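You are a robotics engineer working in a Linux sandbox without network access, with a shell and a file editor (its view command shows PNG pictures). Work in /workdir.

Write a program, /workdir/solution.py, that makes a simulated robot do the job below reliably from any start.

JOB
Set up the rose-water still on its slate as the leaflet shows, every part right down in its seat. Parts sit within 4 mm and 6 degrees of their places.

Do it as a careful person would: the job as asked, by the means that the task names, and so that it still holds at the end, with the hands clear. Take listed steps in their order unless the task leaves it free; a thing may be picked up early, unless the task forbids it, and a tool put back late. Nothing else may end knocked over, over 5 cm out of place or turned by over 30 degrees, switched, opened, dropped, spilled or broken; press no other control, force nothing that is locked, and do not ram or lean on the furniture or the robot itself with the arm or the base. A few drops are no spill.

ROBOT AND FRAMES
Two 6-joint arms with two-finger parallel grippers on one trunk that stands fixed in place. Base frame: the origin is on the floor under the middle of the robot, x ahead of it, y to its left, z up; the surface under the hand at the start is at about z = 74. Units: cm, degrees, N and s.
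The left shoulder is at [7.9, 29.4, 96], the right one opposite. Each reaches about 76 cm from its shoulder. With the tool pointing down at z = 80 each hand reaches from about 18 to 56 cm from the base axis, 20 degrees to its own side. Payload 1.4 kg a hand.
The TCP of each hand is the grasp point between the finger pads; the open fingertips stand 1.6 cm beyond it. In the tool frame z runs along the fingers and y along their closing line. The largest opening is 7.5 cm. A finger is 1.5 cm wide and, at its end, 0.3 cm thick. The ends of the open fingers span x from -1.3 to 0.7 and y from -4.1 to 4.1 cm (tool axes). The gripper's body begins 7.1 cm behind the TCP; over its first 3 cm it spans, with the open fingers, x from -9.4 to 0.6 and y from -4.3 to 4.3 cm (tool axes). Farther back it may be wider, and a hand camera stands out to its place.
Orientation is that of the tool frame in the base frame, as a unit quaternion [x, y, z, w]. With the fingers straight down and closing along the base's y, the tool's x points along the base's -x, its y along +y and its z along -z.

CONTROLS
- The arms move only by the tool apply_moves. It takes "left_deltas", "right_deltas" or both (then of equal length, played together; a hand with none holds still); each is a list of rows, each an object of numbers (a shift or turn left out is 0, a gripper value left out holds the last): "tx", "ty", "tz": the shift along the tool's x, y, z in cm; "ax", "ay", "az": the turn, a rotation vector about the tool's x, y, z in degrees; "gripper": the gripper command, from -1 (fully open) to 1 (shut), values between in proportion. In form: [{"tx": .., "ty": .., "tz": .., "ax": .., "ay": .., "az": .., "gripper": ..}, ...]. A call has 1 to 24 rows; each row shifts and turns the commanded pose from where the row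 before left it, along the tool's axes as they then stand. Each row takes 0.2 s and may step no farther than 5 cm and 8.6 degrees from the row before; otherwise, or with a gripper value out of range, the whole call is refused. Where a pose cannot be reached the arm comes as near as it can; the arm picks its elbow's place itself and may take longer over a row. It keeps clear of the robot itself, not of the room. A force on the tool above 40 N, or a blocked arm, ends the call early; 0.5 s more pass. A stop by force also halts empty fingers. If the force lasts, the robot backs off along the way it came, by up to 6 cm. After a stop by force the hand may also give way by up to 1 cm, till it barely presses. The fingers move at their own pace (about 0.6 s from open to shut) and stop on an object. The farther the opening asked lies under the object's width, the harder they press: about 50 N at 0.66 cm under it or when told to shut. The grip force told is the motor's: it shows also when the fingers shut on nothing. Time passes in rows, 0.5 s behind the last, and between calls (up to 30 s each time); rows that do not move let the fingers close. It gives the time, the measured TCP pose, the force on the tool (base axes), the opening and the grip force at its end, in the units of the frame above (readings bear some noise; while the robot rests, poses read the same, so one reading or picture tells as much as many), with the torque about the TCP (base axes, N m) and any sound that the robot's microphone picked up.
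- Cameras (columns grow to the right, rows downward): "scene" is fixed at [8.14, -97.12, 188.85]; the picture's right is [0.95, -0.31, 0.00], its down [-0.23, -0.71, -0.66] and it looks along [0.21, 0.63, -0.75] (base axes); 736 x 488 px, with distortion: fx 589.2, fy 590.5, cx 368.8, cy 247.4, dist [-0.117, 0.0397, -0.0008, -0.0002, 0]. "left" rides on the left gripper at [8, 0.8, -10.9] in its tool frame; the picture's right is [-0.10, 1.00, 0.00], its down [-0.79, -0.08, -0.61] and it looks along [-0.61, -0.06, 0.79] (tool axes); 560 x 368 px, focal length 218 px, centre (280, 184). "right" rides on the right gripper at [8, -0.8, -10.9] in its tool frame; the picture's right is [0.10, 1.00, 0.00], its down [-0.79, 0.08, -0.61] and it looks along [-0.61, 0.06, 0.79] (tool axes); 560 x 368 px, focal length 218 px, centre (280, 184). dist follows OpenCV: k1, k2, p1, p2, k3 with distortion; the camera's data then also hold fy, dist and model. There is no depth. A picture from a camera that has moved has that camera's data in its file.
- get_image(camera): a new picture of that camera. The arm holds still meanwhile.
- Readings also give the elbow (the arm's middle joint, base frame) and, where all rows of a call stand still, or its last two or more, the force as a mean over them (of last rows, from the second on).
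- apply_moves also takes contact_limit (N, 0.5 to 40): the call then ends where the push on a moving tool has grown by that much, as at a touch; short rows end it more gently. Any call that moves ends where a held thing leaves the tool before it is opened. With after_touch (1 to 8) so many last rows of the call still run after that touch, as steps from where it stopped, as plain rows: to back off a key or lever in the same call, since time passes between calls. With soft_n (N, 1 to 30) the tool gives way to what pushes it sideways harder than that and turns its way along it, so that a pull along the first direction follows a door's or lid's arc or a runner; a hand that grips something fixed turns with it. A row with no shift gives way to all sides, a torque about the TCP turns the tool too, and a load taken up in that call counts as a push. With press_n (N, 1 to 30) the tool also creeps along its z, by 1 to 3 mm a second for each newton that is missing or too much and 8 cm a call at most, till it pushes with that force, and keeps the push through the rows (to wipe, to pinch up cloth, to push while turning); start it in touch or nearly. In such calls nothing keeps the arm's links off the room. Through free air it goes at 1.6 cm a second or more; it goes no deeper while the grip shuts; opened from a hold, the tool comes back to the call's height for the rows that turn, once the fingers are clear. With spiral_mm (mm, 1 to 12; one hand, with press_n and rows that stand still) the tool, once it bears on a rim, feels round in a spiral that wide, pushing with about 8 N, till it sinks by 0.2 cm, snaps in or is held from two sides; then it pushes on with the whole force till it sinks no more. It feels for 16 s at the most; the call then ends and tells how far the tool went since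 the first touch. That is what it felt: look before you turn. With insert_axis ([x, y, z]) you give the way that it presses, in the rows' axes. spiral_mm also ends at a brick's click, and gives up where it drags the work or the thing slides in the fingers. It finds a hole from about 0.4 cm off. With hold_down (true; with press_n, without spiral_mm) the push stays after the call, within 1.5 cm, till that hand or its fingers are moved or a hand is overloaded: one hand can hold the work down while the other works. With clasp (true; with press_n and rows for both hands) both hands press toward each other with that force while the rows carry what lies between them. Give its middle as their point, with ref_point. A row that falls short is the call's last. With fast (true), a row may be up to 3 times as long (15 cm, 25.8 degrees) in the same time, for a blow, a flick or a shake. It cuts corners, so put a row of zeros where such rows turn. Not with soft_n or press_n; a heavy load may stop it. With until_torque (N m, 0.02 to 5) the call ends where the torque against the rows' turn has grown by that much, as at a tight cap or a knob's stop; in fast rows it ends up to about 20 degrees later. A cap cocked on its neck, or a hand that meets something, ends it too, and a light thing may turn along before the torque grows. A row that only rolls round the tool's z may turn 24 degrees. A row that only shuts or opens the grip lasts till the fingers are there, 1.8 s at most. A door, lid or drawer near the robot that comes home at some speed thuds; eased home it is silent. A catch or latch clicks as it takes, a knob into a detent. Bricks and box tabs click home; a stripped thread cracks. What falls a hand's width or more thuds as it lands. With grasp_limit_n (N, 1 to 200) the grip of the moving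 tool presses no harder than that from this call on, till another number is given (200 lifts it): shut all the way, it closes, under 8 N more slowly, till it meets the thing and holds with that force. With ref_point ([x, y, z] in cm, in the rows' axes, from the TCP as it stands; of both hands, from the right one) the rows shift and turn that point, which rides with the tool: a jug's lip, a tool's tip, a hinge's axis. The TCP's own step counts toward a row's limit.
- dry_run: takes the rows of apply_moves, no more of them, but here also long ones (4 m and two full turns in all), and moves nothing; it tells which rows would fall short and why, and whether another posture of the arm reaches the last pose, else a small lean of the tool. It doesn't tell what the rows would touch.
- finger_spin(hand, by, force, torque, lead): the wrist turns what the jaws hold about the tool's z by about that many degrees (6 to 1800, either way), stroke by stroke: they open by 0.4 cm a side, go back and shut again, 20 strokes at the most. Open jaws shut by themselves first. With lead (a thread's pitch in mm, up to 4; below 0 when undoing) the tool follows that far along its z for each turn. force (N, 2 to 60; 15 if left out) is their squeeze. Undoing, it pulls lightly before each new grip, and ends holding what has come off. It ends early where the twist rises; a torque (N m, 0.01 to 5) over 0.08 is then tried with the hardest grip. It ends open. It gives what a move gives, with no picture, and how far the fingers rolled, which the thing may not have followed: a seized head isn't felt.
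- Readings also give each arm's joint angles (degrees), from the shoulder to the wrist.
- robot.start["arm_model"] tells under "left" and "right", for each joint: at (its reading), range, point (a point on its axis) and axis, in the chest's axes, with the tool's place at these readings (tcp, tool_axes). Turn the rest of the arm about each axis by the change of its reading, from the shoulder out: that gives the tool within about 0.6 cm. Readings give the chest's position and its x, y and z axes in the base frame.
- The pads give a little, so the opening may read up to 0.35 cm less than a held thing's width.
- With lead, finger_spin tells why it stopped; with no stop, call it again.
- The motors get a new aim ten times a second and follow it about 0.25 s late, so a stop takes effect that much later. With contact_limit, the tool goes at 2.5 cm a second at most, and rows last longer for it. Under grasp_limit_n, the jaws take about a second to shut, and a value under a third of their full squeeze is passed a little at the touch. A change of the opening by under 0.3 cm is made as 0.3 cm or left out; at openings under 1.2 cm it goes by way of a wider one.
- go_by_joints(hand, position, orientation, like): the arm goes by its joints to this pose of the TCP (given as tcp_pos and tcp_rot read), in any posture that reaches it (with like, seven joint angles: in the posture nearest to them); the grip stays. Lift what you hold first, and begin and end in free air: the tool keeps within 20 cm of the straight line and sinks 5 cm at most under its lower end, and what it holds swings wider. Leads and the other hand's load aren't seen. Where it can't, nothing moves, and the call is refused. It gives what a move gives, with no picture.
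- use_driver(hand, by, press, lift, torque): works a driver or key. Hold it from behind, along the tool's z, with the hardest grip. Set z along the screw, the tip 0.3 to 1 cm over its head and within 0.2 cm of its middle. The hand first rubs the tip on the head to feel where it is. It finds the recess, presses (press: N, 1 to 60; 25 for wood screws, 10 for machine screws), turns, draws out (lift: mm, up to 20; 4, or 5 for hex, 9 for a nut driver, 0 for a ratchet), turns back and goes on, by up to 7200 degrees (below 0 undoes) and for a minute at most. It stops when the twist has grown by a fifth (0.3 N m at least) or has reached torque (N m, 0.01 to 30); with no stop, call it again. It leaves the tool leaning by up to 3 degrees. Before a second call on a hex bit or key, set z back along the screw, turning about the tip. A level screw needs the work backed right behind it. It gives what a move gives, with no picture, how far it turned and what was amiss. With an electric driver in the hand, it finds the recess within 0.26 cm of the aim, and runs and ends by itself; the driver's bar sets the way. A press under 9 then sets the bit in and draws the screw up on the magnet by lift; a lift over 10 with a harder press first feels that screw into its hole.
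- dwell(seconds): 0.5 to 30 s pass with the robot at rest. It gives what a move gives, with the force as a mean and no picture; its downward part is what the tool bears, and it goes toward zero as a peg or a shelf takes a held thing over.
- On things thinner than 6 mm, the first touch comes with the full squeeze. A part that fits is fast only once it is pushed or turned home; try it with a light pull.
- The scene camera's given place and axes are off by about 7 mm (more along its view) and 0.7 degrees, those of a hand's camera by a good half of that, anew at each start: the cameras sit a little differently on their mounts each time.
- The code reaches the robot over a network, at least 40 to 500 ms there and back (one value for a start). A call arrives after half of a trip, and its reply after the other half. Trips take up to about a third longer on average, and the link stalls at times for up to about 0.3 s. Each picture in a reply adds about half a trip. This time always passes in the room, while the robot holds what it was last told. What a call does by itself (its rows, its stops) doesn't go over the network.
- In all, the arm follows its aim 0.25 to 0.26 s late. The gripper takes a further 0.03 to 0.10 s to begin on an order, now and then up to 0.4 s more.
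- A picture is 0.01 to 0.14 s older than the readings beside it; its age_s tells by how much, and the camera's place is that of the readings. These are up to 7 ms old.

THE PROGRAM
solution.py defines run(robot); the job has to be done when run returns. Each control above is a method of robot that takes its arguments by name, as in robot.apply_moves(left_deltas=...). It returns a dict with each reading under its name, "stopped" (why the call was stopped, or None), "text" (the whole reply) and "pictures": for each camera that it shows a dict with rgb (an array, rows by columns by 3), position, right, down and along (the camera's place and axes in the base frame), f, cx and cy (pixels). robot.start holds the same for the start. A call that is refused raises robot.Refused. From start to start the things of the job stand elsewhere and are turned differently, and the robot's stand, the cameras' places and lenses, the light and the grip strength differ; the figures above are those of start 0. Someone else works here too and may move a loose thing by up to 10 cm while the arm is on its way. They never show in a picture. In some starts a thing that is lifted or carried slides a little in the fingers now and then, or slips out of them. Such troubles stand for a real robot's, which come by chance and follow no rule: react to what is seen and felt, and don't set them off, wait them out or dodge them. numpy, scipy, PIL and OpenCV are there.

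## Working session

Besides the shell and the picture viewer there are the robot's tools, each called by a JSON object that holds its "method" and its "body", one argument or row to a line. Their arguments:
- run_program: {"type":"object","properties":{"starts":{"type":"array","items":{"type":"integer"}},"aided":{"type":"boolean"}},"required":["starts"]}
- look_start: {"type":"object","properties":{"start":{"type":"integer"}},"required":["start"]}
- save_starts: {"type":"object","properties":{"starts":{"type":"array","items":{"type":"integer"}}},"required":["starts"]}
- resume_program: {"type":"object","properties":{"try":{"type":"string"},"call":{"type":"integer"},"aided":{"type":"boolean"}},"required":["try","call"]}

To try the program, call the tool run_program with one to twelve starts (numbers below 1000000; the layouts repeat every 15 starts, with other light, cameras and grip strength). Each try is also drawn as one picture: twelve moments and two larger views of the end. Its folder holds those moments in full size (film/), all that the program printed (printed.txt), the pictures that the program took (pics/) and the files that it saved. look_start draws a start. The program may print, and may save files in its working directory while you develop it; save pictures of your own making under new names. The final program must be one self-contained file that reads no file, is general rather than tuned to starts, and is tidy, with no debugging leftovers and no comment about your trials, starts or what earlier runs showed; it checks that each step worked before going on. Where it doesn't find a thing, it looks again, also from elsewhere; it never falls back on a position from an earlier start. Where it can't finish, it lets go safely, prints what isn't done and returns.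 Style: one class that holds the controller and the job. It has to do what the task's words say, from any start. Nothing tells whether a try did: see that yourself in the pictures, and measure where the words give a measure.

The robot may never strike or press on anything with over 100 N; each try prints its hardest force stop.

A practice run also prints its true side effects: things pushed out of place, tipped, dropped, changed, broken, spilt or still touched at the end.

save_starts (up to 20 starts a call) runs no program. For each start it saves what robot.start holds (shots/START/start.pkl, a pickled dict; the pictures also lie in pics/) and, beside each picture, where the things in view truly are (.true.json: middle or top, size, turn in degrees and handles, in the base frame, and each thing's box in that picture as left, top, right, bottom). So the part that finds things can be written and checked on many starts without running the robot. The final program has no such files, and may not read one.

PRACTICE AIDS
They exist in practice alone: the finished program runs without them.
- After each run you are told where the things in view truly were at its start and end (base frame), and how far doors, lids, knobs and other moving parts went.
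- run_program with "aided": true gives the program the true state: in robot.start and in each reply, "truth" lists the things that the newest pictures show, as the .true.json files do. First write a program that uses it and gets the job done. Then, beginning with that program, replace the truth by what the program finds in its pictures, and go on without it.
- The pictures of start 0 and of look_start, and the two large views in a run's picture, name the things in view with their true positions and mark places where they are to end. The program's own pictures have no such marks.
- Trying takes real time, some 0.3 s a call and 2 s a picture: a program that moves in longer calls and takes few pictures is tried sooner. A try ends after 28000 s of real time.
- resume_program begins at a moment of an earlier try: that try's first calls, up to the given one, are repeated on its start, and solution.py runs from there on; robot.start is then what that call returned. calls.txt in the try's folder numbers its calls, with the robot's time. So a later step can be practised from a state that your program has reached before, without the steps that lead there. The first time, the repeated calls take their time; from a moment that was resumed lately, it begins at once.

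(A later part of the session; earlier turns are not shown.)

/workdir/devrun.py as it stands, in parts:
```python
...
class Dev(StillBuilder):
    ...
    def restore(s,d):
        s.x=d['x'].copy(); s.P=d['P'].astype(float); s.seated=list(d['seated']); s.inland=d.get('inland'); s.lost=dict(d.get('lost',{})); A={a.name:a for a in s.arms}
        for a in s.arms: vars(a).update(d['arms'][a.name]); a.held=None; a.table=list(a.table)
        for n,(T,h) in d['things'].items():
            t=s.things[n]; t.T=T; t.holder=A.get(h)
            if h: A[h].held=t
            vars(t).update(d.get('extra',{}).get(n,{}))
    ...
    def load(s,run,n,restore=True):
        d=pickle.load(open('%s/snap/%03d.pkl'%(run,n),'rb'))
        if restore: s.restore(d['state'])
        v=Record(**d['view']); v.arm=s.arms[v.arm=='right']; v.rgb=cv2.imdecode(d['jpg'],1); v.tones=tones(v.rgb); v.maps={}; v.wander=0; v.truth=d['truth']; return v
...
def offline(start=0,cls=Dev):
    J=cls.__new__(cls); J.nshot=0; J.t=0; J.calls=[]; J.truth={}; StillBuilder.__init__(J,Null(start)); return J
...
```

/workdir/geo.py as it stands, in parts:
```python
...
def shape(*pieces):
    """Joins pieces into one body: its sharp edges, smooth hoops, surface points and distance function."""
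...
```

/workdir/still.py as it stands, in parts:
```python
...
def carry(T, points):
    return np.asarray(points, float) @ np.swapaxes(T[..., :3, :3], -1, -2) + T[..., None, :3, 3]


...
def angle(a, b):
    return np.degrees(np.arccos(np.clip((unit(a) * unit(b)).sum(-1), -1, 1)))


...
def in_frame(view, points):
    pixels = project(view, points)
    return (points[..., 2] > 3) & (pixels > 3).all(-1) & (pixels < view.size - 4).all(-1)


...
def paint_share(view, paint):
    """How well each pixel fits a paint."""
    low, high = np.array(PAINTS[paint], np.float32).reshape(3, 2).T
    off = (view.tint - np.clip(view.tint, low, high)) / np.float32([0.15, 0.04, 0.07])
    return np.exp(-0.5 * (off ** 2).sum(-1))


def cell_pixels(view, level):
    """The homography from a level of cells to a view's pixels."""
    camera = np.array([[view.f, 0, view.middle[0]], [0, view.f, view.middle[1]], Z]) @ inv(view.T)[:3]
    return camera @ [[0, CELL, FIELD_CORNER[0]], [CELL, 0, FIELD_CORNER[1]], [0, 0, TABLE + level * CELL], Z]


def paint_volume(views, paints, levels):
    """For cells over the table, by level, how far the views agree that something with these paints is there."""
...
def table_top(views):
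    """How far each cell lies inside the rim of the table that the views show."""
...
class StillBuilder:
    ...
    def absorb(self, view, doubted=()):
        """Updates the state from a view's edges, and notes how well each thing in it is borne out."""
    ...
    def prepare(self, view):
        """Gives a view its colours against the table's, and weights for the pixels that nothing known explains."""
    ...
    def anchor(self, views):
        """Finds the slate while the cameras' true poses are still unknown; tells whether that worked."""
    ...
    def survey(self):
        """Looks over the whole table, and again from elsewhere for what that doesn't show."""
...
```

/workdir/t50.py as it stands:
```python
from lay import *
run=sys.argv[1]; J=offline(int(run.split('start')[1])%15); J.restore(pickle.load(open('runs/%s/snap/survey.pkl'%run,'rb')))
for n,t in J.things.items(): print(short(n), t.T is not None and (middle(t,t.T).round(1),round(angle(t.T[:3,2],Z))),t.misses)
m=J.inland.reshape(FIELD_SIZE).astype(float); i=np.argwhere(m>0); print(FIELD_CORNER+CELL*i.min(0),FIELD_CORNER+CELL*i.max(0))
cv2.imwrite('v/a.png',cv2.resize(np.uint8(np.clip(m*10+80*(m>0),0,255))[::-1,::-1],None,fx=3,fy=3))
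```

```bash
cd /workdir && cat src/i_plan.py
```

```text
    # ----------------------------------------------------------------------------------------------- planning

    def balls(self, arm, q, width, held=None):
        """The balls of an arm in the base frame, for one posture or many; those of a held thing come last."""
        T, joints, _ = self.posture(arm, q)
        sets = [hand_balls(arm.side, width)]
        if held is not None:
            points = held.body.cloud[spread(held.body.cloud, 1.1)]
            sets.append(np.c_[carry(held.T, points), np.tile([0.15, 0.6], (len(points), 1))])
        sets = [np.concatenate([carry(T, b[:, :3]), np.broadcast_to(b[:, 3:], q.shape[:-1] + (len(b), 2))], -1)
                for b in sets]
        return np.concatenate([sets[0], link_balls(joints)] + sets[1:], -2)

    def world(self, *without):
        """The poses of the things that stand free, but for those named."""
        return {name: t.T for name, t in self.things.items() if not (t.T is None or t.holder or name in without)}

    def free_space(self, points, world, others=None, table=TABLE):
        """How far points are from the table, the robot's beam, the things of a world and some other balls."""
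        flat = points.reshape(-1, 3)
        d = np.where(flat[:, 0] > 25, flat[:, 2] - table, box_distance(flat, [25, -99, 0], [200, 99, table]))
        d = np.minimum(d, box_distance(flat, [-30, -45, 0], [15, 45, 91]))
        low, high = flat.min(0, initial=999), flat.max(0, initial=-999)
        for name, T in world.items():
            body = self.things[name].body
            if box_distance(carry(T, [body.centre])[0], low, high) < body.radius + 9:
                local = carry(inv(T), flat)
                bound = box_distance(local, body.low, body.high)
                near = bound < np.minimum(d, 8)
                bound[near] = body.distance(local[near])
                d = np.minimum(d, bound)
        if others is not None:
            near = box_distance(flat, others[:, :3].min(0), others[:, :3].max(0)) < 20
            d[near] = np.minimum(d[near], ball_distance(flat[near], others))
        return d.reshape(points.shape[:-1])

    def gaps(self, arm, q, width, world, held=None, others=None):
        """For postures q the gap round each ball of the arm, and the balls."""
        balls = self.balls(arm, q, width, held)
        gaps = self.free_space(balls[..., :3], world, None if others is None else others + ARMS_APART) - balls[..., 3]
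        for link in (ARM_BALLS - 3, ARM_BALLS - 2, ARM_BALLS - 1):
            own = norm(balls[..., :3] - balls[..., link, None, :3], axis=-1) - balls[..., 3] - 4
            own[..., HAND_BALLS:ARM_BALLS] = np.inf
            gaps = np.minimum(gaps, own)
        return gaps, balls

    def headroom(self):
        """The height up to which a missing thing may reach."""
        return TABLE + max([min(2 * thing.body.radius + 1, 12) for thing in self.missing()], default=0)

    def other_balls(self, arm):
        other = self.other(arm)
        balls = self.balls(other, other.q, other.width, other.held)
        return balls[np.r_[0:FINGER_BALLS:5, FINGER_BALLS:ARM_BALLS, ARM_BALLS:len(balls):4]]

    def tightness(self, arm, T, width, world, clash=np.inf):
        """The cost of the hand at the poses T with these openings; more than a brush of its fingers is a clash."""
        q = self.joints_for(arm, T)
        cost = np.where(np.isfinite(strain(q)), 0.0, np.inf)
        for w in np.unique(width):
            some = np.isfinite(cost) & (width == w)
            if some.any():
                gaps, balls = self.gaps(arm, q[some], w, world)
                worst = (gaps / balls[..., 4]).min(-1)
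                fits = (gaps > np.where(np.arange(ARM_BALLS) < FINGER_BALLS, -0.2, 0.2 * balls[..., 4])).all(-1)
                toll = 5 * np.maximum(1 - worst, 0) ** 2 + np.maximum(1 - worst / 3, 0) + 15 * (worst < 0.2)
                cost[some] = toll + np.where(fits, 0, clash)
        return cost

    def reach_costs(self, arm, grips, T, rise, wanted=True):
        """The cost of each grip on a part at T for the arm's joints alone, there and so much higher."""
        hands = T @ grips.T
        cost = np.full(hands.shape[:2], np.inf)
        up, half = hands[..., 2, :], opening(grips.gap) / 2
        corners = ((8.6, 0, -11.7, 1.6), (0, 4, -8.5, 1.6), (0.6, half, 1.55, 0), (0, half, 1.55, 0),
                   (0.7, half + 2.5, -6, 0))
        lowest = np.min([up @ [x, 0, z, 1] - abs(up[..., 1]) * y - room for x, y, z, room in corners], axis=0)
        some = wanted & np.isfinite(grips.cost) & (up[..., 2] < 0.3) & (lowest > TABLE)
        some &= (hands[..., :2, 2] * (hands[..., :2, 3] - arm.root[:2])).sum(-1) > -28
        cost[some] = sum(strain(self.joints_for(arm, pose(h * Z) @ hands[some])) for h in (0, rise)) / 2
        return cost + ((angle(hands[..., :3, 2], -Z) - 38) / 45) ** 2 + grips.cost / 2

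    def grip_costs(self, arm, grips, T, rise, world, wanted=True):
        """The full cost of each grip on a part at T, and the way by which the open hand comes and goes."""
        name, cost = grips.name, self.reach_costs(arm, grips, T, rise, wanted)
        ways = np.zeros(cost.shape + (3,))
        width = np.broadcast_to(opening(grips.gap), cost.shape)
        hands, without, within = T @ grips.T, {k: v for k, v in world.items() if k != name}, {**world, name: T}
        shut = np.broadcast_to(grips.gap, cost.shape)
        for lift, gap, things, share in ((0, width, within, 1), (0, shut, without, 0.5),
                                         (rise / 2, shut, without, 0.3), (rise, shut, without, 0.3)):
            some = np.isfinite(cost)
            cost[some] += share * self.tightness(arm, pose(lift * Z) @ hands[some], gap[some], things)
        some = np.isfinite(cost)
        options = np.array([unit(up * Z - back * hands[some][:, :3, 2]) for up, back in ((0, 1), (1, 1.001), (1, 0))])
        tight = np.array([np.max([self.tightness(arm, pose(far * way) @ hands[some], width[some], within) * share
                                  for far, share in ((1, 1), (2.5, 1), (APPROACH, 2))], axis=0) for way in options])
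        cost[some] += tight.min(0) / 2
        ways[some] = options[tight.argmin(0), np.arange(some.sum())]
        return cost, ways

    def fold(self, name, cost):
        """The least of the costs of grips that are alike by the part's symmetry."""
        return cost.reshape(STEPS[name].turns or SPINS, -1, cost.shape[1]).min(0)

    def transfer(self, name, source, target, world):
        """The best way to carry a part in one grip between two places, each a pose and the rise needed there."""
        best, grips, copies = None, self.things[name].grips, STEPS[name].turns or SPINS
        for arm in self.arms:
            usable = np.isfinite(sum(self.fold(name, self.reach_costs(arm, grips, *end)) for end in (source, target)))
            ends = []
            for end in (source, target):
                ends.append(self.grip_costs(arm, grips, *end, world, np.tile(usable, (copies, 1))))
                usable = usable & np.isfinite(self.fold(name, ends[-1][0]))
            total = sum(self.fold(name, cost) for cost, _ in ends)
            if total.min() < (best.cost if best else np.inf):
                first, kind = np.unravel_index(total.argmin(), total.shape)
                cost, ways = ends[0]
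                take = min(range(first, SPINS, len(total)), key=lambda i: cost[i, kind])
                best = Record(arm=arm, cost=total.min(), grip=grips.T[take, kind], gap=grips.gap[kind],
                              rough=grips.rough[kind], way=ways[take, kind], rise=source[1], finish=self.insert)
        return best

    def delivery(self, thing, T, rise):
        """How a thing, as it sits in the hand, is best turned at the pose T, and the open hand's way out; or None."""
        spins = ALL_ROUND[::SPINS // (STEPS[thing.name].turns or SPINS)]
        grips = Record(name=thing.name, T=spins @ inv(thing.T), gap=np.array([thing.holder.gap]), cost=0)
        cost, ways = self.grip_costs(thing.holder, grips, T, rise, self.world())
        return Record(spin=spins[cost.argmin(), 0], exit=ways[cost.argmin(), 0]) if np.isfinite(cost.min()) else None

    def seat_pose(self, name, ideal=False):
        """Where a part is to end: in line with the slate, on its base as that stands, will stand or ideally would."""
        def under(base):
            known = base == SLATE or base in self.seated and not ideal
            return self.things[base].T if known else self.seat_pose(base, ideal)

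        R = self.things[SLATE].T[:3, :3]
        if name == PIPE:
            a, b = carry(under(HELMET), [6.8 * Z])[0], carry(under(COIL), [11.8 * Z])[0]
            x = unit(b - a + 5 * R[:, 2])
            y = unit(np.cross(R[:, 2], x))
            return pose((a + b) / 2 - 3.7 * R[:, 2], np.c_[x, y, np.cross(x, y)])
        base, seat, mouth = under(STEPS[name].base), STEPS[name].seat, STEPS[name].mouths[-1]
        return pose(carry(base, [seat[:3, 3] + mouth * Z])[0] - mouth * R[:, 2], R)

    def world_before(self, name):
        """The poses of the free things as they will be when it is a part's turn."""
        earlier = list(STEPS)[:list(STEPS).index(name)]
        return {**self.world(), **{part: self.seat_pose(part) for part in earlier if part not in self.seated}}

    def spots(self, thing, leaning, *worlds):
        """Poses for leaving a part at roomy places on the table, each with a cost; it may be left leaning, to fall."""
        cells = CELLS[(self.inland > thing.body.radius + 4) & (CELLS[:, 0] < 64) & (CELLS[:, :2] % 2 == 0).all(1)]
        room = np.min([self.free_space(cells + h * Z, {k: T for k, T in world.items() if k != thing.name}, table=0)
                       for h in (1, 6, 11) for world in worlds], axis=0) - thing.body.radius
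        costs = np.maximum(6 - room, 0) / 2 + norm(cells - self.place(thing)[:3, 3], axis=1) / 60
        order = [i for i in np.argsort(costs) if room[i] > 1.5]
        order = [order[k] for k in sorted(spread(cells[order], 8))[:24]]
        return [Record(T=pose(cells[i]) @ spin(23 * k + a) @ s.T, cost=2.5 + costs[i] + s.cost, rest=s.rest,
                       steady=s.steady)
                for s in stances(thing.name, thing.body) if s.steady or leaning for k, i in enumerate(order)
                for a in range(0, 360, 60 if s.T[2, 2] < 0.99 or STEPS[thing.name].turns else 360)]

    def staging(self, thing, now, later, leaning=False):
        """The best first move of a part, in the world now, on a way by up to three spots to its seat later."""
        def costs(T, rise, *worlds):
            each = [sum(self.grip_costs(arm, thing.grips, T, rise, world)[0] for world in worlds) / len(worlds)
                    if worlds else self.reach_costs(arm, thing.grips, T, rise) + 1 for arm in self.arms]
            row = np.ravel([self.fold(thing.name, cost) for cost in each])
            return np.flatnonzero(np.isfinite(row)), row[np.isfinite(row)], len(row)

        def joined(holding):
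            """For each spot the least sum of a grip's cost there and its given cost."""
            return np.array([(holding[grips] + cost).min(initial=np.inf) for grips, cost, _ in rows])

        def merged(rows, extras):
            """For each grip the least of its costs in some rows, each with an extra."""
            holding = np.full(rows[0][2], np.inf)
            for (grips, cost, _), extra in zip(rows, extras):
                holding[grips] = np.minimum(holding[grips], cost + extra)
            return holding

        source, spots = (thing.T, self.rise(thing)), self.spots(thing, leaning, now, later)
        first = merged([costs(*source, now)], [0])
        last = merged([costs(self.seat_pose(thing.name), STEPS[thing.name].clear, later)], [0])
        if not spots or np.isinf(first.min() + last.min()):
            return None
        rows, checked = [costs(spot.T, LIFT) for spot in spots], set()
        tolls, steady, rest = map(np.array, zip(*[(spot.cost, spot.steady, spot.rest) for spot in spots]))
        while len(checked) < 60:
            holding = last
            for _ in range(3):
                onward = np.where(steady, joined(holding), np.inf)
                fallen = [onward[rest == k].min(initial=np.inf) + 4 for k in range(rest.max() + 1)]
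                onward = np.where(steady, onward, np.take(fallen, rest)) + tolls
                holding = np.minimum(last, merged(rows, onward))
            totals = joined(first) + onward
            if len(checked) > 12 and min(totals[list(checked)]) < totals.min() + 3:
                totals[[i not in checked for i in range(len(spots))]] = np.inf
            best = totals.argmin()
            if np.isinf(totals[best]):
                return None
            if best in checked:
                plan = self.transfer(thing.name, source, (spots[best].T, LIFT), now)
                plan.total, plan.finish = totals[best], partial(self.set_down, T=spots[best].T)
                return plan
            rows[best] = costs(spots[best].T, LIFT, *([now] if later is now else [now, later]))
            checked.add(best)
        return None

    def relay(self, thing, world):
        """The best way for one hand to pick a part up and pass it in the air to the other, which can seat it."""
        ends = (thing.T, self.rise(thing)), (self.seat_pose(thing.name), STEPS[thing.name].clear)
        grips, turns = thing.grips, Rotation.from_quat(self.rng.normal(size=(4000, 4))).as_matrix()
        places = pose(self.rng.uniform([33, -10, 92], [44, 10, 104], (len(turns), 3)), turns) @ pose(-thing.body.centre)
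        plans = []
        for giver in self.arms:
            sides = []
            for arm, end in zip((giver, self.other(giver)), ends):
                cost, ways = self.grip_costs(arm, grips, *end, world)
                some = np.unravel_index(np.argsort(cost + 6 * self.rng.random(cost.shape), axis=None)[:50], cost.shape)
                hand = hand_balls(arm.side, 4)[FINGER_BALLS % 4::4]
                sides.append(Record(arm=arm, grip=grips.T[some], gap=grips.gap[some[1]], way=ways[some],
                                    cost=cost[some] + 2 * strain(self.joints_for(arm, places[:, None] @ grips.T[some])),
                                    hand=carry(grips.T[some], hand[:, :3]), size=hand[:, 3]))
            a, b = sides
            apart = (norm(a.hand[:, None, :, None] - b.hand[:, None], axis=-1) - a.size[:, None] - b.size).min((2, 3))
            total = a.cost[..., None] + b.cost[:, None] + np.where(apart > 6, 20 / apart, np.inf)
            least = total.min((1, 2))
            for n in np.argsort(least)[:min(np.isfinite(least).sum(), 60)]:
                i, j = np.unravel_index(total[n].argmin(), apart.shape)
                take, seat = (Record(arm=s.arm, grip=s.grip[k], gap=s.gap[k], way=s.way[k], rough=False,
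                                     cost=least[n], target=places[n]) for s, k in ((a, i), (b, j)))
                if self.can_meet(take, seat, {name: T for name, T in world.items() if name != thing.name}):
                    take.rise, take.finish = ends[0][1], partial(self.pass_on, plan=seat)
                    seat.way = -(seat.target @ seat.grip)[:3, 2]
                    plans.append(take)
                    break
        return min(plans, key=lambda plan: plan.cost, default=None)

    def can_meet(self, one, other, world):
        """Whether each of two hands has room to come to its grip, and to go, while the other is at its own."""
        for stays, moves in ((one, other), (other, one)):
            others = self.balls(stays.arm, self.joints_for(stays.arm, stays.target @ stays.grip), opening(stays.gap))
            arm, way = moves.arm, pose(-np.linspace(0, APPROACH + 1, 4)[:, None] * Z)
            q = self.joints_for(arm, moves.target @ moves.grip @ way)
            if np.isinf(strain(q).sum()) or self.gaps(arm, q, opening(moves.gap), world, others=others)[0].min() < 1.5:
                return False
        return True

    def touches(self, arm, points):
        """Some random hand poses within reach that have the fingertips at one of the points."""
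        heading = np.degrees(np.arctan2(*(points[0] - arm.root)[1::-1]))
        R = tool_turn(*self.rng.uniform([heading - 50, 0, -90], [heading + 50, 75, 90], (6000, 3)).T)
        T = pose(self.rng.choice(points, len(R)), R) @ pose(-1.2 * Z)
        return T[np.isfinite(strain(self.joints_for(arm, T)))][:200]

    def pinch(self, thing, world):
        """A makeshift grip on a part as it lies, bred from random hand poses; good only for laying it elsewhere."""
        points, plans = carry(thing.T, surface(thing.body, self.rng)), []
        for arm in self.arms:
            T = self.touches(arm, points)
            cost, gap, slope = np.full((3, len(T)), np.inf)
            for size in np.linspace(1, 0.1, 180 * bool(len(T))):
                trial = T @ twist(size * self.rng.normal(size=(len(T), 6)) * np.repeat([0.5, 0.1], 3))
                span, centre, slip = pad_contacts(carry(inv(trial), points))
                trial = trial @ pose(centre[:, None] * Y)
                risk = slip / 2 + strain(self.joints_for(arm, trial))
                risk += self.tightness(arm, trial, opening(span.round()), world, 9)
                better = risk < cost
                T[better], gap[better], slope[better], cost[better] = (v[better] for v in (trial, span, slip, risk))
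                order = np.argsort(cost)[np.arange(len(T)) % (len(T) - len(T) // 60)]
                T, gap, slope, cost = T[order], gap[order], slope[order], cost[order]
            safe = slope < 52
            if safe.any():
                grips = Record(name=thing.name, T=inv(thing.T) @ T[None, safe], gap=gap[safe], cost=slope[safe])
                cost, ways = (values[0] for values in self.grip_costs(arm, grips, thing.T, self.rise(thing), world))
                plans += [Record(arm=arm, cost=cost[i], grip=grips.T[0, i], gap=grips.gap[i], way=ways[i], rough=True,
                                 rise=self.rise(thing), finish=self.put_aside) for i in np.flatnonzero(cost < np.inf)]
        return min(plans, key=lambda plan: plan.cost, default=None)

    def clearing(self, thing, rest, most):
        """The best short shove of an empty rest after which a pinch of a part beside it costs so much at most."""
        world, others, plans = self.world(), self.world(rest.name, thing.name), []
        for way in (X, -X, Y, -Y):
            moved, along = {**world, rest.name: rest.T @ pose(SHOVE * way)}, rest.T[:3, :3] @ way
            if min(self.clearance(rest, T, others, 0) for T in (rest.T, moved[rest.name])) < 0.8:
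                continue
            pinch = self.clearance(rest, moved[rest.name], {thing.name: thing.T}, 0) > -0.3 and self.pinch(thing, moved)
            face = carry(rest.T, grid([-2, 0, 2], [1.7, 2.4]) @ [np.cross(Z, way), Z] - way * (rest.body.high + 1))
            for arm in self.arms if pinch and pinch.cost < most else ():
                T = np.vstack([self.touches(arm, face) @ pose(3.9 * side * Y) for side in (1, -1) * 20])
                cost, balls = strain(self.joints_for(arm, T)), hand_balls(arm.side, 7.5)
                for shift in np.vstack([np.outer([0, 0.5, 1], SHOVE * along), np.outer([0.5, 1], APPROACH * Z)]):
                    things = {**world, rest.name: pose(shift * [1, 1, 0]) @ rest.T}
                    cost += self.tightness(arm, pose(shift) @ T, np.full(len(T), 7.5), things)
                    T, cost = T[cost < 15], cost[cost < 15]
                    room = self.free_space(carry(pose(shift) @ T, balls[:, :3]), others, table=0) - balls[:, 3]
                    cost += 12 * np.maximum(2.4 - room.min(1), 0) ** 2
                plans += [Record(arm=arm, cost=pinch.cost + c, T=hand, way=along) for c, hand in zip(cost, T) if c < 18]
        return min(plans, key=lambda plan: plan.cost, default=None)

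    def rise(self, thing):
        """How far a part has to be lifted straight up from where it is."""
        off = (thing.T - self.seat_pose(thing.name))[:3, 3]
        return max(LIFT, STEPS[thing.name].clear - off[2]) if norm(off[:2]) < 3 else LIFT

    def route(self, arm, goal):
        """Postures, one for each row, that take the arm to the goal clear of everything; None if there are none."""
        world, others = self.world(), self.other_balls(arm)
        nodes = [arm.q, goal]
        for T in self.posture(arm, np.array(nodes))[0]:
            inward = unit((arm.root - T[:3, 3]) * [1, 1, 0])
            shifts = grid([0, 4, 9, 16, 26], [0, 7, 15, 25])[1:] @ [Z, inward]
            nodes += list(self.joints_for(arm, pose(np.vstack([shifts, -7 * T[:3, 2], -14 * T[:3, 2]])) @ T))
            nodes += list(self.joints_for(arm, np.array([
                pose(arm.root + turn(Z, a) @ [r, 0, z], tool_turn(a, angle(T[:3, 2], -Z)))
                for a in (-35, 0, 35) for r, z in ((27, 2), (36, 16))])))
        nodes = np.array([q for i, q in enumerate(nodes) if i < 2 or np.isfinite(strain(q))])
        gaps, balls = self.gaps(arm, nodes, arm.width, world, arm.held, others)
        room = gaps.min(1)
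        keep = (room > 1) | (np.arange(len(nodes)) < 2)
        nodes, marks = nodes[keep], balls[keep][:, [0, HAND_BALLS - 3, HAND_BALLS], :3]
        lengths = norm(marks[:, None] - marks, axis=-1).max(-1) + 0.1 * abs(nodes[:, None] - nodes).max(-1)
        costs, tried = lengths * 1.4 + 3, {}
        for attempt in range(150):
            if attempt == 45:
                costs *= [[1 if (i, j) in tried else 4 for j in range(len(nodes))] for i in range(len(nodes))]
            before = dijkstra(np.where(np.isfinite(costs), costs, 0), indices=0, return_predecessors=True)[1]
            chain = [1]
            while chain[0] > 0:
                chain.insert(0, before[chain[0]])
            if chain[0] < 0:
                return None
            legs = list(zip(chain, chain[1:]))
            if all(leg in tried for leg in legs):
                return self.pace(arm, *map(np.concatenate, zip(*[tried[leg] for leg in legs])))
            for i, j in set(legs) - set(tried):
                t = np.linspace(0, 1, int(lengths[i, j] / 1.2) + 3)
                path = nodes[i] + t[:, None] * (nodes[j] - nodes[i])
                gaps, balls = self.gaps(arm, path, arm.width, world, arm.held, others)
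                gap, least = gaps.min(1), np.ones(len(t))
                for end, away in ((0, t), (1, 1 - t)):
                    if end in (i, j):
                        least = np.minimum(least, room[end] - 0.15 + 0.06 * away * lengths[i, j])
                low = (balls[..., 2] - balls[..., 3]).min(1)
                toll = 1 + 12 * np.maximum(1 - gap / 4, 0) ** 2 + 0.6 * (low < TABLE + 14) + 8 * (low < self.headroom())
                costs[i, j] = lengths[i, j] * toll.mean() + 3 if (gap >= least).all() else np.inf
                tried[i, j] = path, gap
        return None

    def pace(self, arm, path, gap):
        """Spaces postures along a path for rows: slow where room is short and toward both ends."""
        T = forward(arm, path)[0]
        shift = norm(np.diff(T[:, :3, 3], axis=0), axis=1)
        swing = np.degrees(Rotation.from_matrix((inv(T[:-1]) @ T[1:])[:, :3, :3]).magnitude())
        run = np.cumsum(np.maximum(shift, swing * 0.55))
        speed = np.clip(np.minimum(0.8 * gap[1:], 0.9 + 0.35 * np.minimum(run, run[-1] - run)), 0.8, 3.2)
        rows = np.r_[0, np.cumsum(np.diff(run, prepend=0) / speed + 1e-6)]
        at = np.linspace(0, rows[-1], int(rows[-1]) + 2)[1:]
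        return np.array([np.interp(at, rows, q) for q in path.T]).T

    def viewpoints(self, arm, target, elevations, distances, others, across=None):
        """Postures from which the camera has a free look at a point, best first; best across the given direction."""
        world = self.world()
        heading, elevation, far, aside = grid(np.arange(-120, 121, 12), elevations, distances, [-25, 0, 25]).T
        R = tool_turn(heading + aside, 90 - elevation - 15)
        rays = tool_turn(heading, 90 - elevation)[..., 2]
        eyes = target - far[:, None] * rays
        q = self.joints_for(arm, pose(eyes - R @ arm.mount[:3, 3], R))
        cost = strain(q) + far / 12 + abs(aside) / 100 + abs(elevation - elevations[0]) / 40
        if across is not None:
            cost += 3 * (unit(rays[:, :2]) @ unit(across[:2])) ** 2
        some = np.argsort(cost)[:min(np.isfinite(cost).sum(), 260)]
        q, cost = q[some], cost[some]
        if not len(q):
            return q
        gaps, balls = self.gaps(arm, q, 0.5, world, others=others)
        room = np.where(balls[..., 2] > self.headroom(), gaps, 0).min(1)
        line = target + np.linspace(0.14, 1, 14)[:, None] * (eyes[some, None] - target)
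        beside = {name: T for name, T in world.items() if norm(T[:2, 3] - target[:2]) > 2}
        sight = self.free_space(line, beside, others).min(1)
        cost += np.where(room > 2.5, np.maximum(5 - room, 0) / 2, np.inf) + 1.2 * np.maximum(2 - sight, 0)
        return q[np.argsort(cost)[:np.isfinite(cost).sum()]]
```

```bash
cd /workdir && cat devjob.py devrun.py lay.py sm.py; python3 t50.py 033_start43
```

```text
"dev: verbose job wrapper"
from devrun import *
def kind(p): return getattr(p.finish,'func',p.finish).__name__
class D(Dev):
    cur=None; verbose=1
    def say(s,*a):
        print(*a,file=s.log,flush=True)
    def __init__(s,robot):
        s.log=open('log.txt','w'); super().__init__(robot)
    def off(s):
        th=s.cur
        if th is None or th.T is None: return ''
        T=s.place(th); G=s.seat_pose(th.name); d=T[:3,3]-G[:3,3]
        return 'off %s tilt %.1f'%(d,angle(T[:3,2],Z)) if norm(d)<14 else ''
    def glide(s,arm,T,*a,**k):
        super().glide(arm,T,*a,**k); H=s.hand(arm)
        s.say('  glide err',H[:3,3]-T[:3,3],'%.1f'%np.degrees(norm(untwist(inv(T)@H)[3:])),s.off())
    def search(s,th,views,fallen=False):
        O=super().search(th,views,fallen)
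        if fallen: s.say('SEARCH',[short(t.name) for t in th],*['%s%s t%d %.2f/%.2f'%(short(o.thing.name),o.place.round(1),angle(o.T[:3,2],Z),o.rank,o.rating) for o in O[:4]])
        return O
    def accept(s,o,least):
        was=o.thing.T; super().accept(o,least)
        if was is None and o.thing.T is not None and s.inland is not None and least!=.4: t=s.truth.get(o.thing.name,{}); s.say('FOUND',o.thing.name,o.place,'%d'%angle(o.T[:3,2],Z),'%.2f'%o.rating,'true',t.get('centre'),t.get('tilt'))
    def recover(s,th):
        s.say('RECOVER width',th.holder.width); super().recover(th)
    def put_aside(s,th):
        s.say('ASIDE',th.name,th.misses); super().put_aside(th)
    def move(s,th,early=False):
        try: super().move(th,early)
        except Exception:
            import traceback; s.say('GIVEUP',traceback.format_exc()); raise
    def lose(s,th):
        s.say('LOSE',th.name,th.T[:3,3],s.truth.get(th.name,{}).get('centre')); super().lose(th)
    def survey(s):
        t=time.time(); super().survey(); save(s,'survey'); s.say('SURVEY %.0f'%(time.time()-t))
    def set_down(s,th,T):
        s.say('SET_DOWN',th.name,T[:3,3],T[:3,2]); super().set_down(th,T)
    def tell(s,n,arms,sups,t=None):
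        e=''
        if t and t.name in s.truth and t.T is not None: e='true c%s foot %.1f tilt %s'%(s.truth[t.name]['centre'],s.truth[t.name]['foot_top_z'][0],s.truth[t.name]['tilt'])
        bad=[short(k)+':%.2f/%d'%(x.share,x.length) for sp in sups for k,x in sp.items() if k in s.things and x.share<.33 and x.length>20]
        s.say(' look',n,''.join(a.name[0] for a in arms),*['%.2f/%d'%(sp[t.name].share,sp[t.name].length) for sp in sups if t and t.name in sp],s.off(),e,*bad)
    def look(s,arm):
        v=super().look(arm); s.tell(v.n,[arm],[v.support]); return v
    def absorb(s,v,*a):
        s.lastsup=getattr(s,'lastsup',[])[-5:]+[super().absorb(v,*a).support]; return v
    def confirm(s,t,*arms):
        s.lastsup=[]
        try: b=super().confirm(t,*arms)
        except Setback: s.tell(s.nshot,arms,s.lastsup,t); raise
        s.tell('%d%s'%(s.nshot,'*'*(len(s.lastsup)//len(arms)-1)),arms,b.supports,t); return b
    def follow(s,arm,path,push=None):
        super().follow(arm,path,push)
        if push and len(push)==11 and push[0]: s.say('  rub',s.off())
    def pick(s,th,p):
        s.cur=None; s.say('PICK',th.name,p.arm.name,'cost %.1f pitch %d %s t=%d'%(p.cost,angle((th.T@p.grip)[:3,2],-Z),kind(p),s.t)); super().pick(th,p); s.say(' width',p.arm.width,'gap',p.gap)
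    def shove(s,r,p):
        s.say('SHOVE',r.name,p.cost,p.way,p.T[:3,3],'true',s.truth.get(r.name,{}).get('centre')); super().shove(r,p); s.say(' shoved to',r.T[:3,3],'true',s.truth.get(r.name))
    def withdraw(s,arm,gap,T):
        if abs(arm.width-gap)>.5: s.say('  WITHDRAW width',arm.width,'gap',gap)
        super().withdraw(arm,gap,T)
    def pass_on(s,th,plan):
        p=plan; s.say('PASS',th.name,p.arm.name,middle(th,p.target),'gap',p.gap); super().pass_on(th,p)
    def insert(s,th):
        s.cur=th; s.say('INSERT',th.name); super().insert(th); s.say('DONE',th.name,s.off())
def call_of(run,n):
    return [int(l.split()[0]) for l in open(f'/workdir/runs/{run}/calls.txt') if 'get_image' in l][n-1]
def resumed(robot,run,n,cls=D):
    "a builder as it stood right after look n of that run"
    J=offline(int(run.split('start')[1])%15,cls); J.log=open('log.txt','w'); os.makedirs('snap',exist_ok=True)
    v=J.load('/workdir/runs/'+run,n); J.absorb(v); J.robot=robot; J.nshot=n; return J
SEATS={BURNER:(7.5,1.8),BOTTLE:(-8.5,1.8),WICK:(7.5,4),CONE:(-8.5,6.6),STOVE:(7.5,1.8),TRIPOD:(-8.5,1.8),BOILER:(7.5,8.8),POT:(-8.5,13),SIEVE:(7.5,15.8),COIL:(-8.5,11.8),COLUMN:(7.5,16.8),HELMET:(7.5,21.8),PIPE:(-.5,22.4),DIAL:(7.5,31.0)}
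def report(J):
    tr=J.robot.get_image(camera='scene').get('truth')
    if tr is None: return
    for o in tr: J.truth[o['name']]=o
    S=J.truth[SLATE]; bad=[]; R=turn(Z,S['yaw']+90)
    for n,(y,z) in SEATS.items():
        o=J.truth.get(n)
        if not o: bad.append(short(n)+' unseen'); continue
        d=np.r_[o['centre'][:2],o['foot_top_z'][0]]-np.r_[S['centre'][:2],74]-R@[0,y,z]
        if norm(d[:2])>.33 or abs(d[2])>.21 or o['tilt']>3: bad.append('%s %s tilt %s'%(short(n),d.round(1),o['tilt']))
    print('CHECK',bad or 'all good','looks',J.nshot)
def hook(J):
    import still
    def p(*a):
        print(*a); J.say(a[0].replace('Setback:','SETBACK'))
    still.print=p; return J
def main(robot):
    J=hook(D(robot))
    try: J.work()
    finally: report(J)
class Dropper(D):
    "practice: lets go of some parts on the way"
    def arm_drops(s,share,only=None):
        r=np.random.default_rng(int(os.getcwd().split('start')[-1])); s.drops={}
        for n in STEPS:
            k,f=r.choice([1,2,2,2,3,4]),r.uniform(.25,1)
            if r.random()<share and (not only or short(n) in only): s.drops[n]=[k,f]
        return s
    def follow(s,arm,path,push=None):
        d=arm.held and s.drops.get(arm.held.name)
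        if d:
            d[0]-=1
            if d[0]==0:
                super().follow(arm,path[:max(1,int(len(path)*d[1]))]); s.say('DROP',arm.held.name,s.place(arm.held)[:3,3])
                s.send(arm,[{'gripper':float(1-opening(arm.gap,1.5)/3.75)}]); s.robot.dwell(seconds=1); s.send(arm,[{'gripper':1.0}]); raise Setback('practice drop')
        super().follow(arm,path,push)
def drops(robot,share,only=None):
    J=hook(Dropper(robot).arm_drops(share,only))
    try: J.work()
    finally: report(J)
def carry_on(robot,run,n):
    J=hook(resumed(robot,run,n))
    try:
        for name in STEPS:
            if name not in J.seated: J.move(J.things[name])
    finally: J.stand_back(); report(J)
def first(robot,count):
    J=hook(D(robot))
    try:
        J.survey()
        for n in STEPS: J.move(J.things[n],True)
        for n in list(STEPS)[:count]: J.move(J.things[n])
    except Setback as e: print('GAVE UP',e)
    J.stand_back()
"dev wrapper: logs looks and calls"
from dev import *
import os
class Dev(StillBuilder):
    def __init__(s,robot):
        s.nshot=0; s.t=0; s.calls=[]; s.truth={}; super().__init__(robot); os.makedirs('snap',exist_ok=True)
    def read(s,reply):
        s.t=reply.get('time_s',0); s.last=reply; return super().read(reply)
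    def state(s):
        return dict(x=s.x.copy(),P=s.P.copy(),seated=list(s.seated),lost=dict(s.lost),inland=None if s.inland is None else s.inland.astype(np.float16),things={n:(t.T,t.holder and t.holder.name) for n,t in s.things.items()},extra={n:{k:v for k,v in vars(t).items() if k in('gap','misses')} for n,t in s.things.items()},
          arms={a.name:{k:v for k,v in vars(a).items() if k!='held'} for a in s.arms})
    def restore(s,d):
        s.x=d['x'].copy(); s.P=d['P'].astype(float); s.seated=list(d['seated']); s.inland=d.get('inland'); s.lost=dict(d.get('lost',{})); A={a.name:a for a in s.arms}
        for a in s.arms: vars(a).update(d['arms'][a.name]); a.held=None; a.table=list(a.table)
        for n,(T,h) in d['things'].items():
            t=s.things[n]; t.T=T; t.holder=A.get(h)
            if h: A[h].held=t
            vars(t).update(d.get('extra',{}).get(n,{}))
    def shoot(s,arm):
        g=s.robot.get_image; box=[]
        class Spy:
            def get_image(_,**k): box.append(g(**k)); return box[0]
        r=s.robot; s.robot=Spy()
        try: v=super().shoot(arm)
        finally: s.robot=r
        for o in box[0].get('truth',[]): s.truth[o['name']]=o
        s.nshot+=1; v.n=s.nshot
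        d={k:x for k,x in vars(v).items() if k not in('arm','tones','maps','rgb')}; d['arm']=arm.name
        pickle.dump(dict(view=d,state=s.state(),truth=box[0].get('truth'),t=s.t,jpg=cv2.imencode('.png',v.rgb)[1]),open('snap/%03d.pkl'%v.n,'wb'))
        return v
    def load(s,run,n,restore=True):
        d=pickle.load(open('%s/snap/%03d.pkl'%(run,n),'rb'))
        if restore: s.restore(d['state'])
        v=Record(**d['view']); v.arm=s.arms[v.arm=='right']; v.rgb=cv2.imdecode(d['jpg'],1); v.tones=tones(v.rgb); v.maps={}; v.wander=0; v.truth=d['truth']; return v
class Null:
    def __init__(s,start=0): s.start=pickle.load(open(f'/workdir/shots/{start}/start.pkl','rb'))
def offline(start=0,cls=Dev):
    J=cls.__new__(cls); J.nshot=0; J.t=0; J.calls=[]; J.truth={}; StillBuilder.__init__(J,Null(start)); return J
def save(J,tag): pickle.dump(J.state(),open('snap/%s.pkl'%tag,'wb'))
"offline builder with the things of a layout at their true places"
from devrun import *
def layout(s):
    J=offline(s); R={int(r.split('start')[1])%15:r for r in glob.glob('/workdir/runs/*') if os.path.exists(r+'/found.pkl')}
    if s in R:
        J.restore(pickle.load(open(R[s]+'/found.pkl','rb'))); J.x[:60]=0; return J
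    TT=truths(s)
    if SLATE not in TT: return None
    for n,o in TT.items(): J.put(J.things[n],truth_pose(o),sigmas(.05,.1))
    S=J.things[SLATE].T; J.put(J.things[LEAFLET],pose([S[0,3]+18,S[1,3],74],turn(Z,-93)),sigmas(.05,.1))
    if DRILLED not in TT and WICK in TT: J.put(J.things[DRILLED],truth_pose(TT[WICK])@pose([9.75,0,-2.4]),sigmas(.05,.1))
    J.inland=np.minimum(np.minimum(CELLS[:,0]-S[0,3]+26.5,68-abs(CELLS[:,1]-S[1,3])),20).clip(0)
    return J
"summary of run logs"
import sys,glob,re
for r in sorted(sum([glob.glob('/workdir/runs/%s*'%a) for a in sys.argv[1:]],[])):
    out=[]; n=0
    for l in open(r+'/log.txt'):
        w=l.split() or ['']
        if w[0]=='look': n+=len(w[2]); last=w[1]
        if w[0]=='SURVEY': out.append('survey %s/%d'%(w[1],n)); n=0
        if w[0]=='PICK': m=re.search(r'(\w+) (left|right) cost (\S+) pitch (\d+) (\w+)',l); out.append('%s:%s%s/%s%s'%(m[1][:4],m[2][0],m[3],m[4],{'insert':'','set_down':'S','put_aside':'P','pass_on':'H'}[m[5]])); n=0
        if w[0]=='DONE': out[-1]+='=%d'%n
        if w[0]=='LOSE': out.append('LOSE-'+w[2][:4])
        if w[0]=='DROP': out.append('\n  DROP'+l[l.index('['):].strip().replace(' ','_').replace('__','_'))
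        if w[0]=='FOUND': out.append('FOUND(t%s/%s %s)'%(l.split(']')[1].split()[0],w[-1],l.split(']')[1].split()[1]))
        if w[0]=='ASIDE': out.append('ASIDE')
        if w[0]=='GIVEUP': out.append('GIVEUP')
        if w[0]=='SETBACK' and 'practice' not in l: out.append('[%s@%s]'%(l[8:70].strip(),last))
    print(r.split('/')[-1],' '.join(out))
base (array([54.1,  5.4, 75.5]), 0) 0
leaf (array([79.6,  2.3, 87.4]), 2) 0
ring (array([59. , 31.6, 78.1]), 1) 0
trip (array([ 48.4, -35.6,  79.9]), 0) 0
boil (array([46.8, 52.3, 78.4]), 1) 0
pot (array([ 50. , -21.6,  77.9]), 0) 0
dril (array([ 60.9, -26.4,  75.7]), 0) 0
step (array([34.9,  3.6, 77.4]), 0) 0
pipe (array([35. ,  3.6, 79.8]), 0) 0
helm (array([36.2, 33.7, 77.5]), 1) 0
colu (array([78.8, 33.3, 76.9]), 1) 0
coil False 0
burn (array([34.8, 22.6, 75.8]), 0) 0
siev (array([47.7, 29.3, 75.5]), 0) 0
bott (array([ 40.5, -23. ,  77.3]), 0) 0
ther (array([ 37.9, -32.7,  75.6]), 0) 0
cone (array([ 36.1, -16.5,  75.9]), 0) 0
hold (array([ 60.5, -16.7,  77.9]), 2) 0
[ 27. -55.] [95.5 76. ]
```

View /workdir/v/a.png

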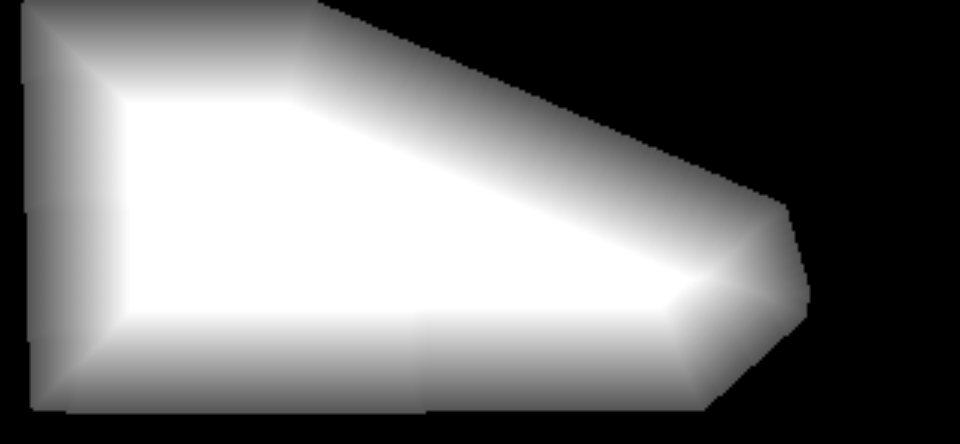

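```bash
cd /workdir && ls runs/033_start43 runs/033_start43/pics | head -30; cat > t52.py <<'EOF'
"table_top replay: t52.py RUN..."
from lay import *
ims=[]
for run in sys.argv[1:]:
    run='runs/'+run; J=offline(int(run.split('start')[1])%15); J.restore(pickle.load(open(run+'/snap/survey.pkl','rb')))
    old=J.inland.reshape(FIELD_SIZE).astype(float); J.inland=None
    for a in J.arms: a.table=[]
    keep={n:t.T for n,t in J.things.items()}
    views=[J.load(run,n,False) for n in range(1,15)]
    for v in views: J.absorb(v)
    for v in views: J.prepare(v)
    vol=paint_volume(views,['table'],1)[0]
    top=np.zeros(FIELD_SIZE+(3,)); w=np.zeros(FIELD_SIZE)+1e-6
    for v in views:
        seen=carry(inv(v.T),CELLS); k=(in_frame(v,seen)/norm(seen,axis=1)**4).reshape(FIELD_SIZE)*1e6
        top+=k[...,None]*cv2.warpPerspective(v.rgb,cell_pixels(v,0),FIELD_SIZE[::-1],flags=cv2.INTER_LINEAR|cv2.WARP_INVERSE_MAP); w+=k
    top=np.uint8(top/w[...,None])[...,::-1]
    new=table_top(views).reshape(FIELD_SIZE)
    b=np.uint8(np.dstack([255*(vol>.2),120*(old>0),120*(new>0)]))
    ims.append(np.hstack([top[::-1,::-1],b[::-1,::-1]]))
cv2.imwrite('v/a.png',cv2.resize(np.vstack(ims),None,fx=2,fy=2))
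EOF
python3 t52.py 033_start43 033_start44 033_start39; cp v/a.png v/b.png
```

```text
runs/033_start43:
calls.txt
film
film.png
log.txt
pics
printed.txt
snap
solution.py

runs/033_start43/pics:
000_left.json
000_left.png
000_right.json
000_right.png
000_scene.json
000_scene.png
005_left.json
005_left.png
008_left.json
008_left.png
010_left.json
010_left.png
013_left.json
013_left.png
015_left.json
015_left.png
018_left.json
018_left.png
020_left.json
```

View /workdir/v/b.png

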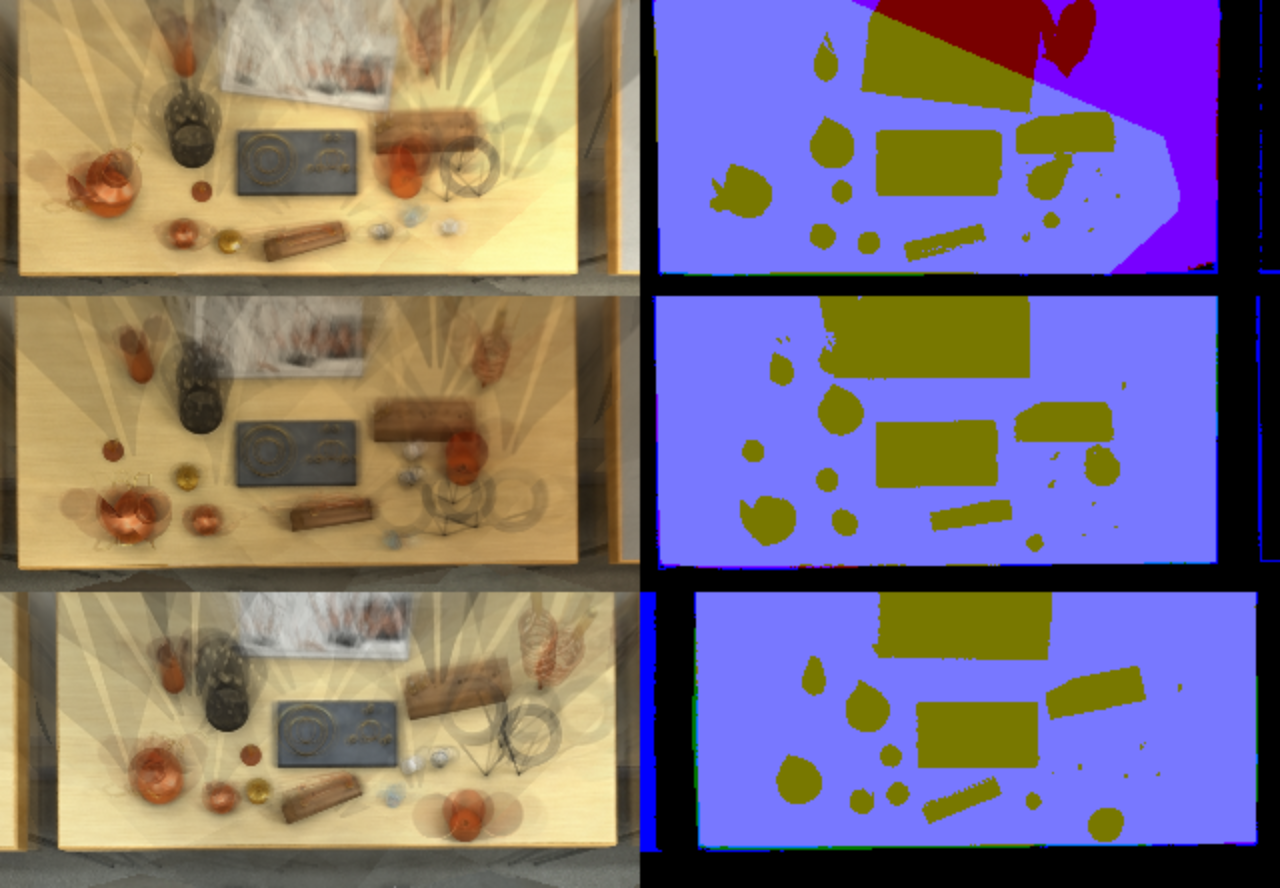

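```bash
cd /workdir && cat > t53.py <<'EOF'
"exact replay of the first stock-taking"
from lay import *
run='runs/'+sys.argv[1]; J=offline(int(run.split('start')[1])%15)
J.load(run,14,True)
views=[J.load(run,n,False) for n in range(1,15)]
print(J.anchor(views)); slate=J.things[SLATE].T[:3,3]; print(slate)
for view in sorted(views, key=lambda view: angle(view.T[:3, 2], slate - view.T[:3, 3])):
    J.prepare(J.absorb(view)); print(view.n,view.arm.name,{k:(round(s.share,2),int(s.length)) for k,s in view.support.items() if k==SLATE})
print([np.round(a.table) for a in J.arms])
for a in J.arms: print(np.degrees(J.x[a.at][:6]))
ims=[]
for vs in (views[:7],views[7:],views):
    vol=paint_volume(vs,['table'],1)[0]; ims.append(np.uint8(np.dstack([255*(vol>.2),np.clip(vol*300+100,0,255),120*(table_top(vs).reshape(FIELD_SIZE)>0)]))[::-1,::-1])
a=np.vstack(ims)
b=np.hstack([np.vstack([cv2.resize(v.rgb[::-1,::-1,::-1],(168,110)),cv2.resize(np.uint8(255*np.dstack([paint_share(v,'table')]*3))[::-1,::-1],(168,110))]) for v in views[7:]])
a=cv2.resize(a,None,fx=1.5,fy=1.5); c=np.zeros((a.shape[0]+b.shape[0],b.shape[1],3),np.uint8); c[:a.shape[0],:a.shape[1]]=a; c[a.shape[0]:]=b
cv2.imwrite('v/a.png',c)
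EOF
python3 t53.py 033_start43
```

```text
True
[54.1   5.56 74.  ]
13 right {'slate base': (np.float64(0.7), 114)}
12 right {'slate base': (np.float64(0.71), 208)}
7 left {'slate base': (np.float64(0.78), 166)}
2 left {'slate base': (np.float64(0.74), 133)}
5 left {'slate base': (np.float64(0.79), 243)}
6 left {'slate base': (np.float64(0.78), 196)}
9 right {'slate base': (np.float64(0.55), 112)}
14 right {'slate base': (np.float64(0.71), 195)}
4 left {'slate base': (np.float64(0.77), 324)}
3 left {'slate base': (np.float64(0.78), 316)}
1 left {'slate base': (np.float64(0.77), 191)}
10 right {'slate base': (np.float64(0.73), 199)}
11 right {'slate base': (np.float64(0.73), 153)}
8 right {'slate base': (np.float64(0.72), 97)}
[array([[181., 152.,  97.],
       [200., 169., 108.],
       [201., 172., 110.],
       [198., 168., 108.],
       [184., 158., 102.],
       [209., 180., 117.],
       [212., 180., 116.]]), array([[250., 217., 145.],
       [228., 193., 126.],
       [251., 224., 152.],
       [247., 215., 142.],
       [222., 186., 119.],
       [212., 175., 112.],
       [244., 207., 133.]])]
[-0.12 -0.29  0.16  2.79  1.61 -0.23]
[-0.05  0.31  0.29  0.49  0.37  2.64]
```

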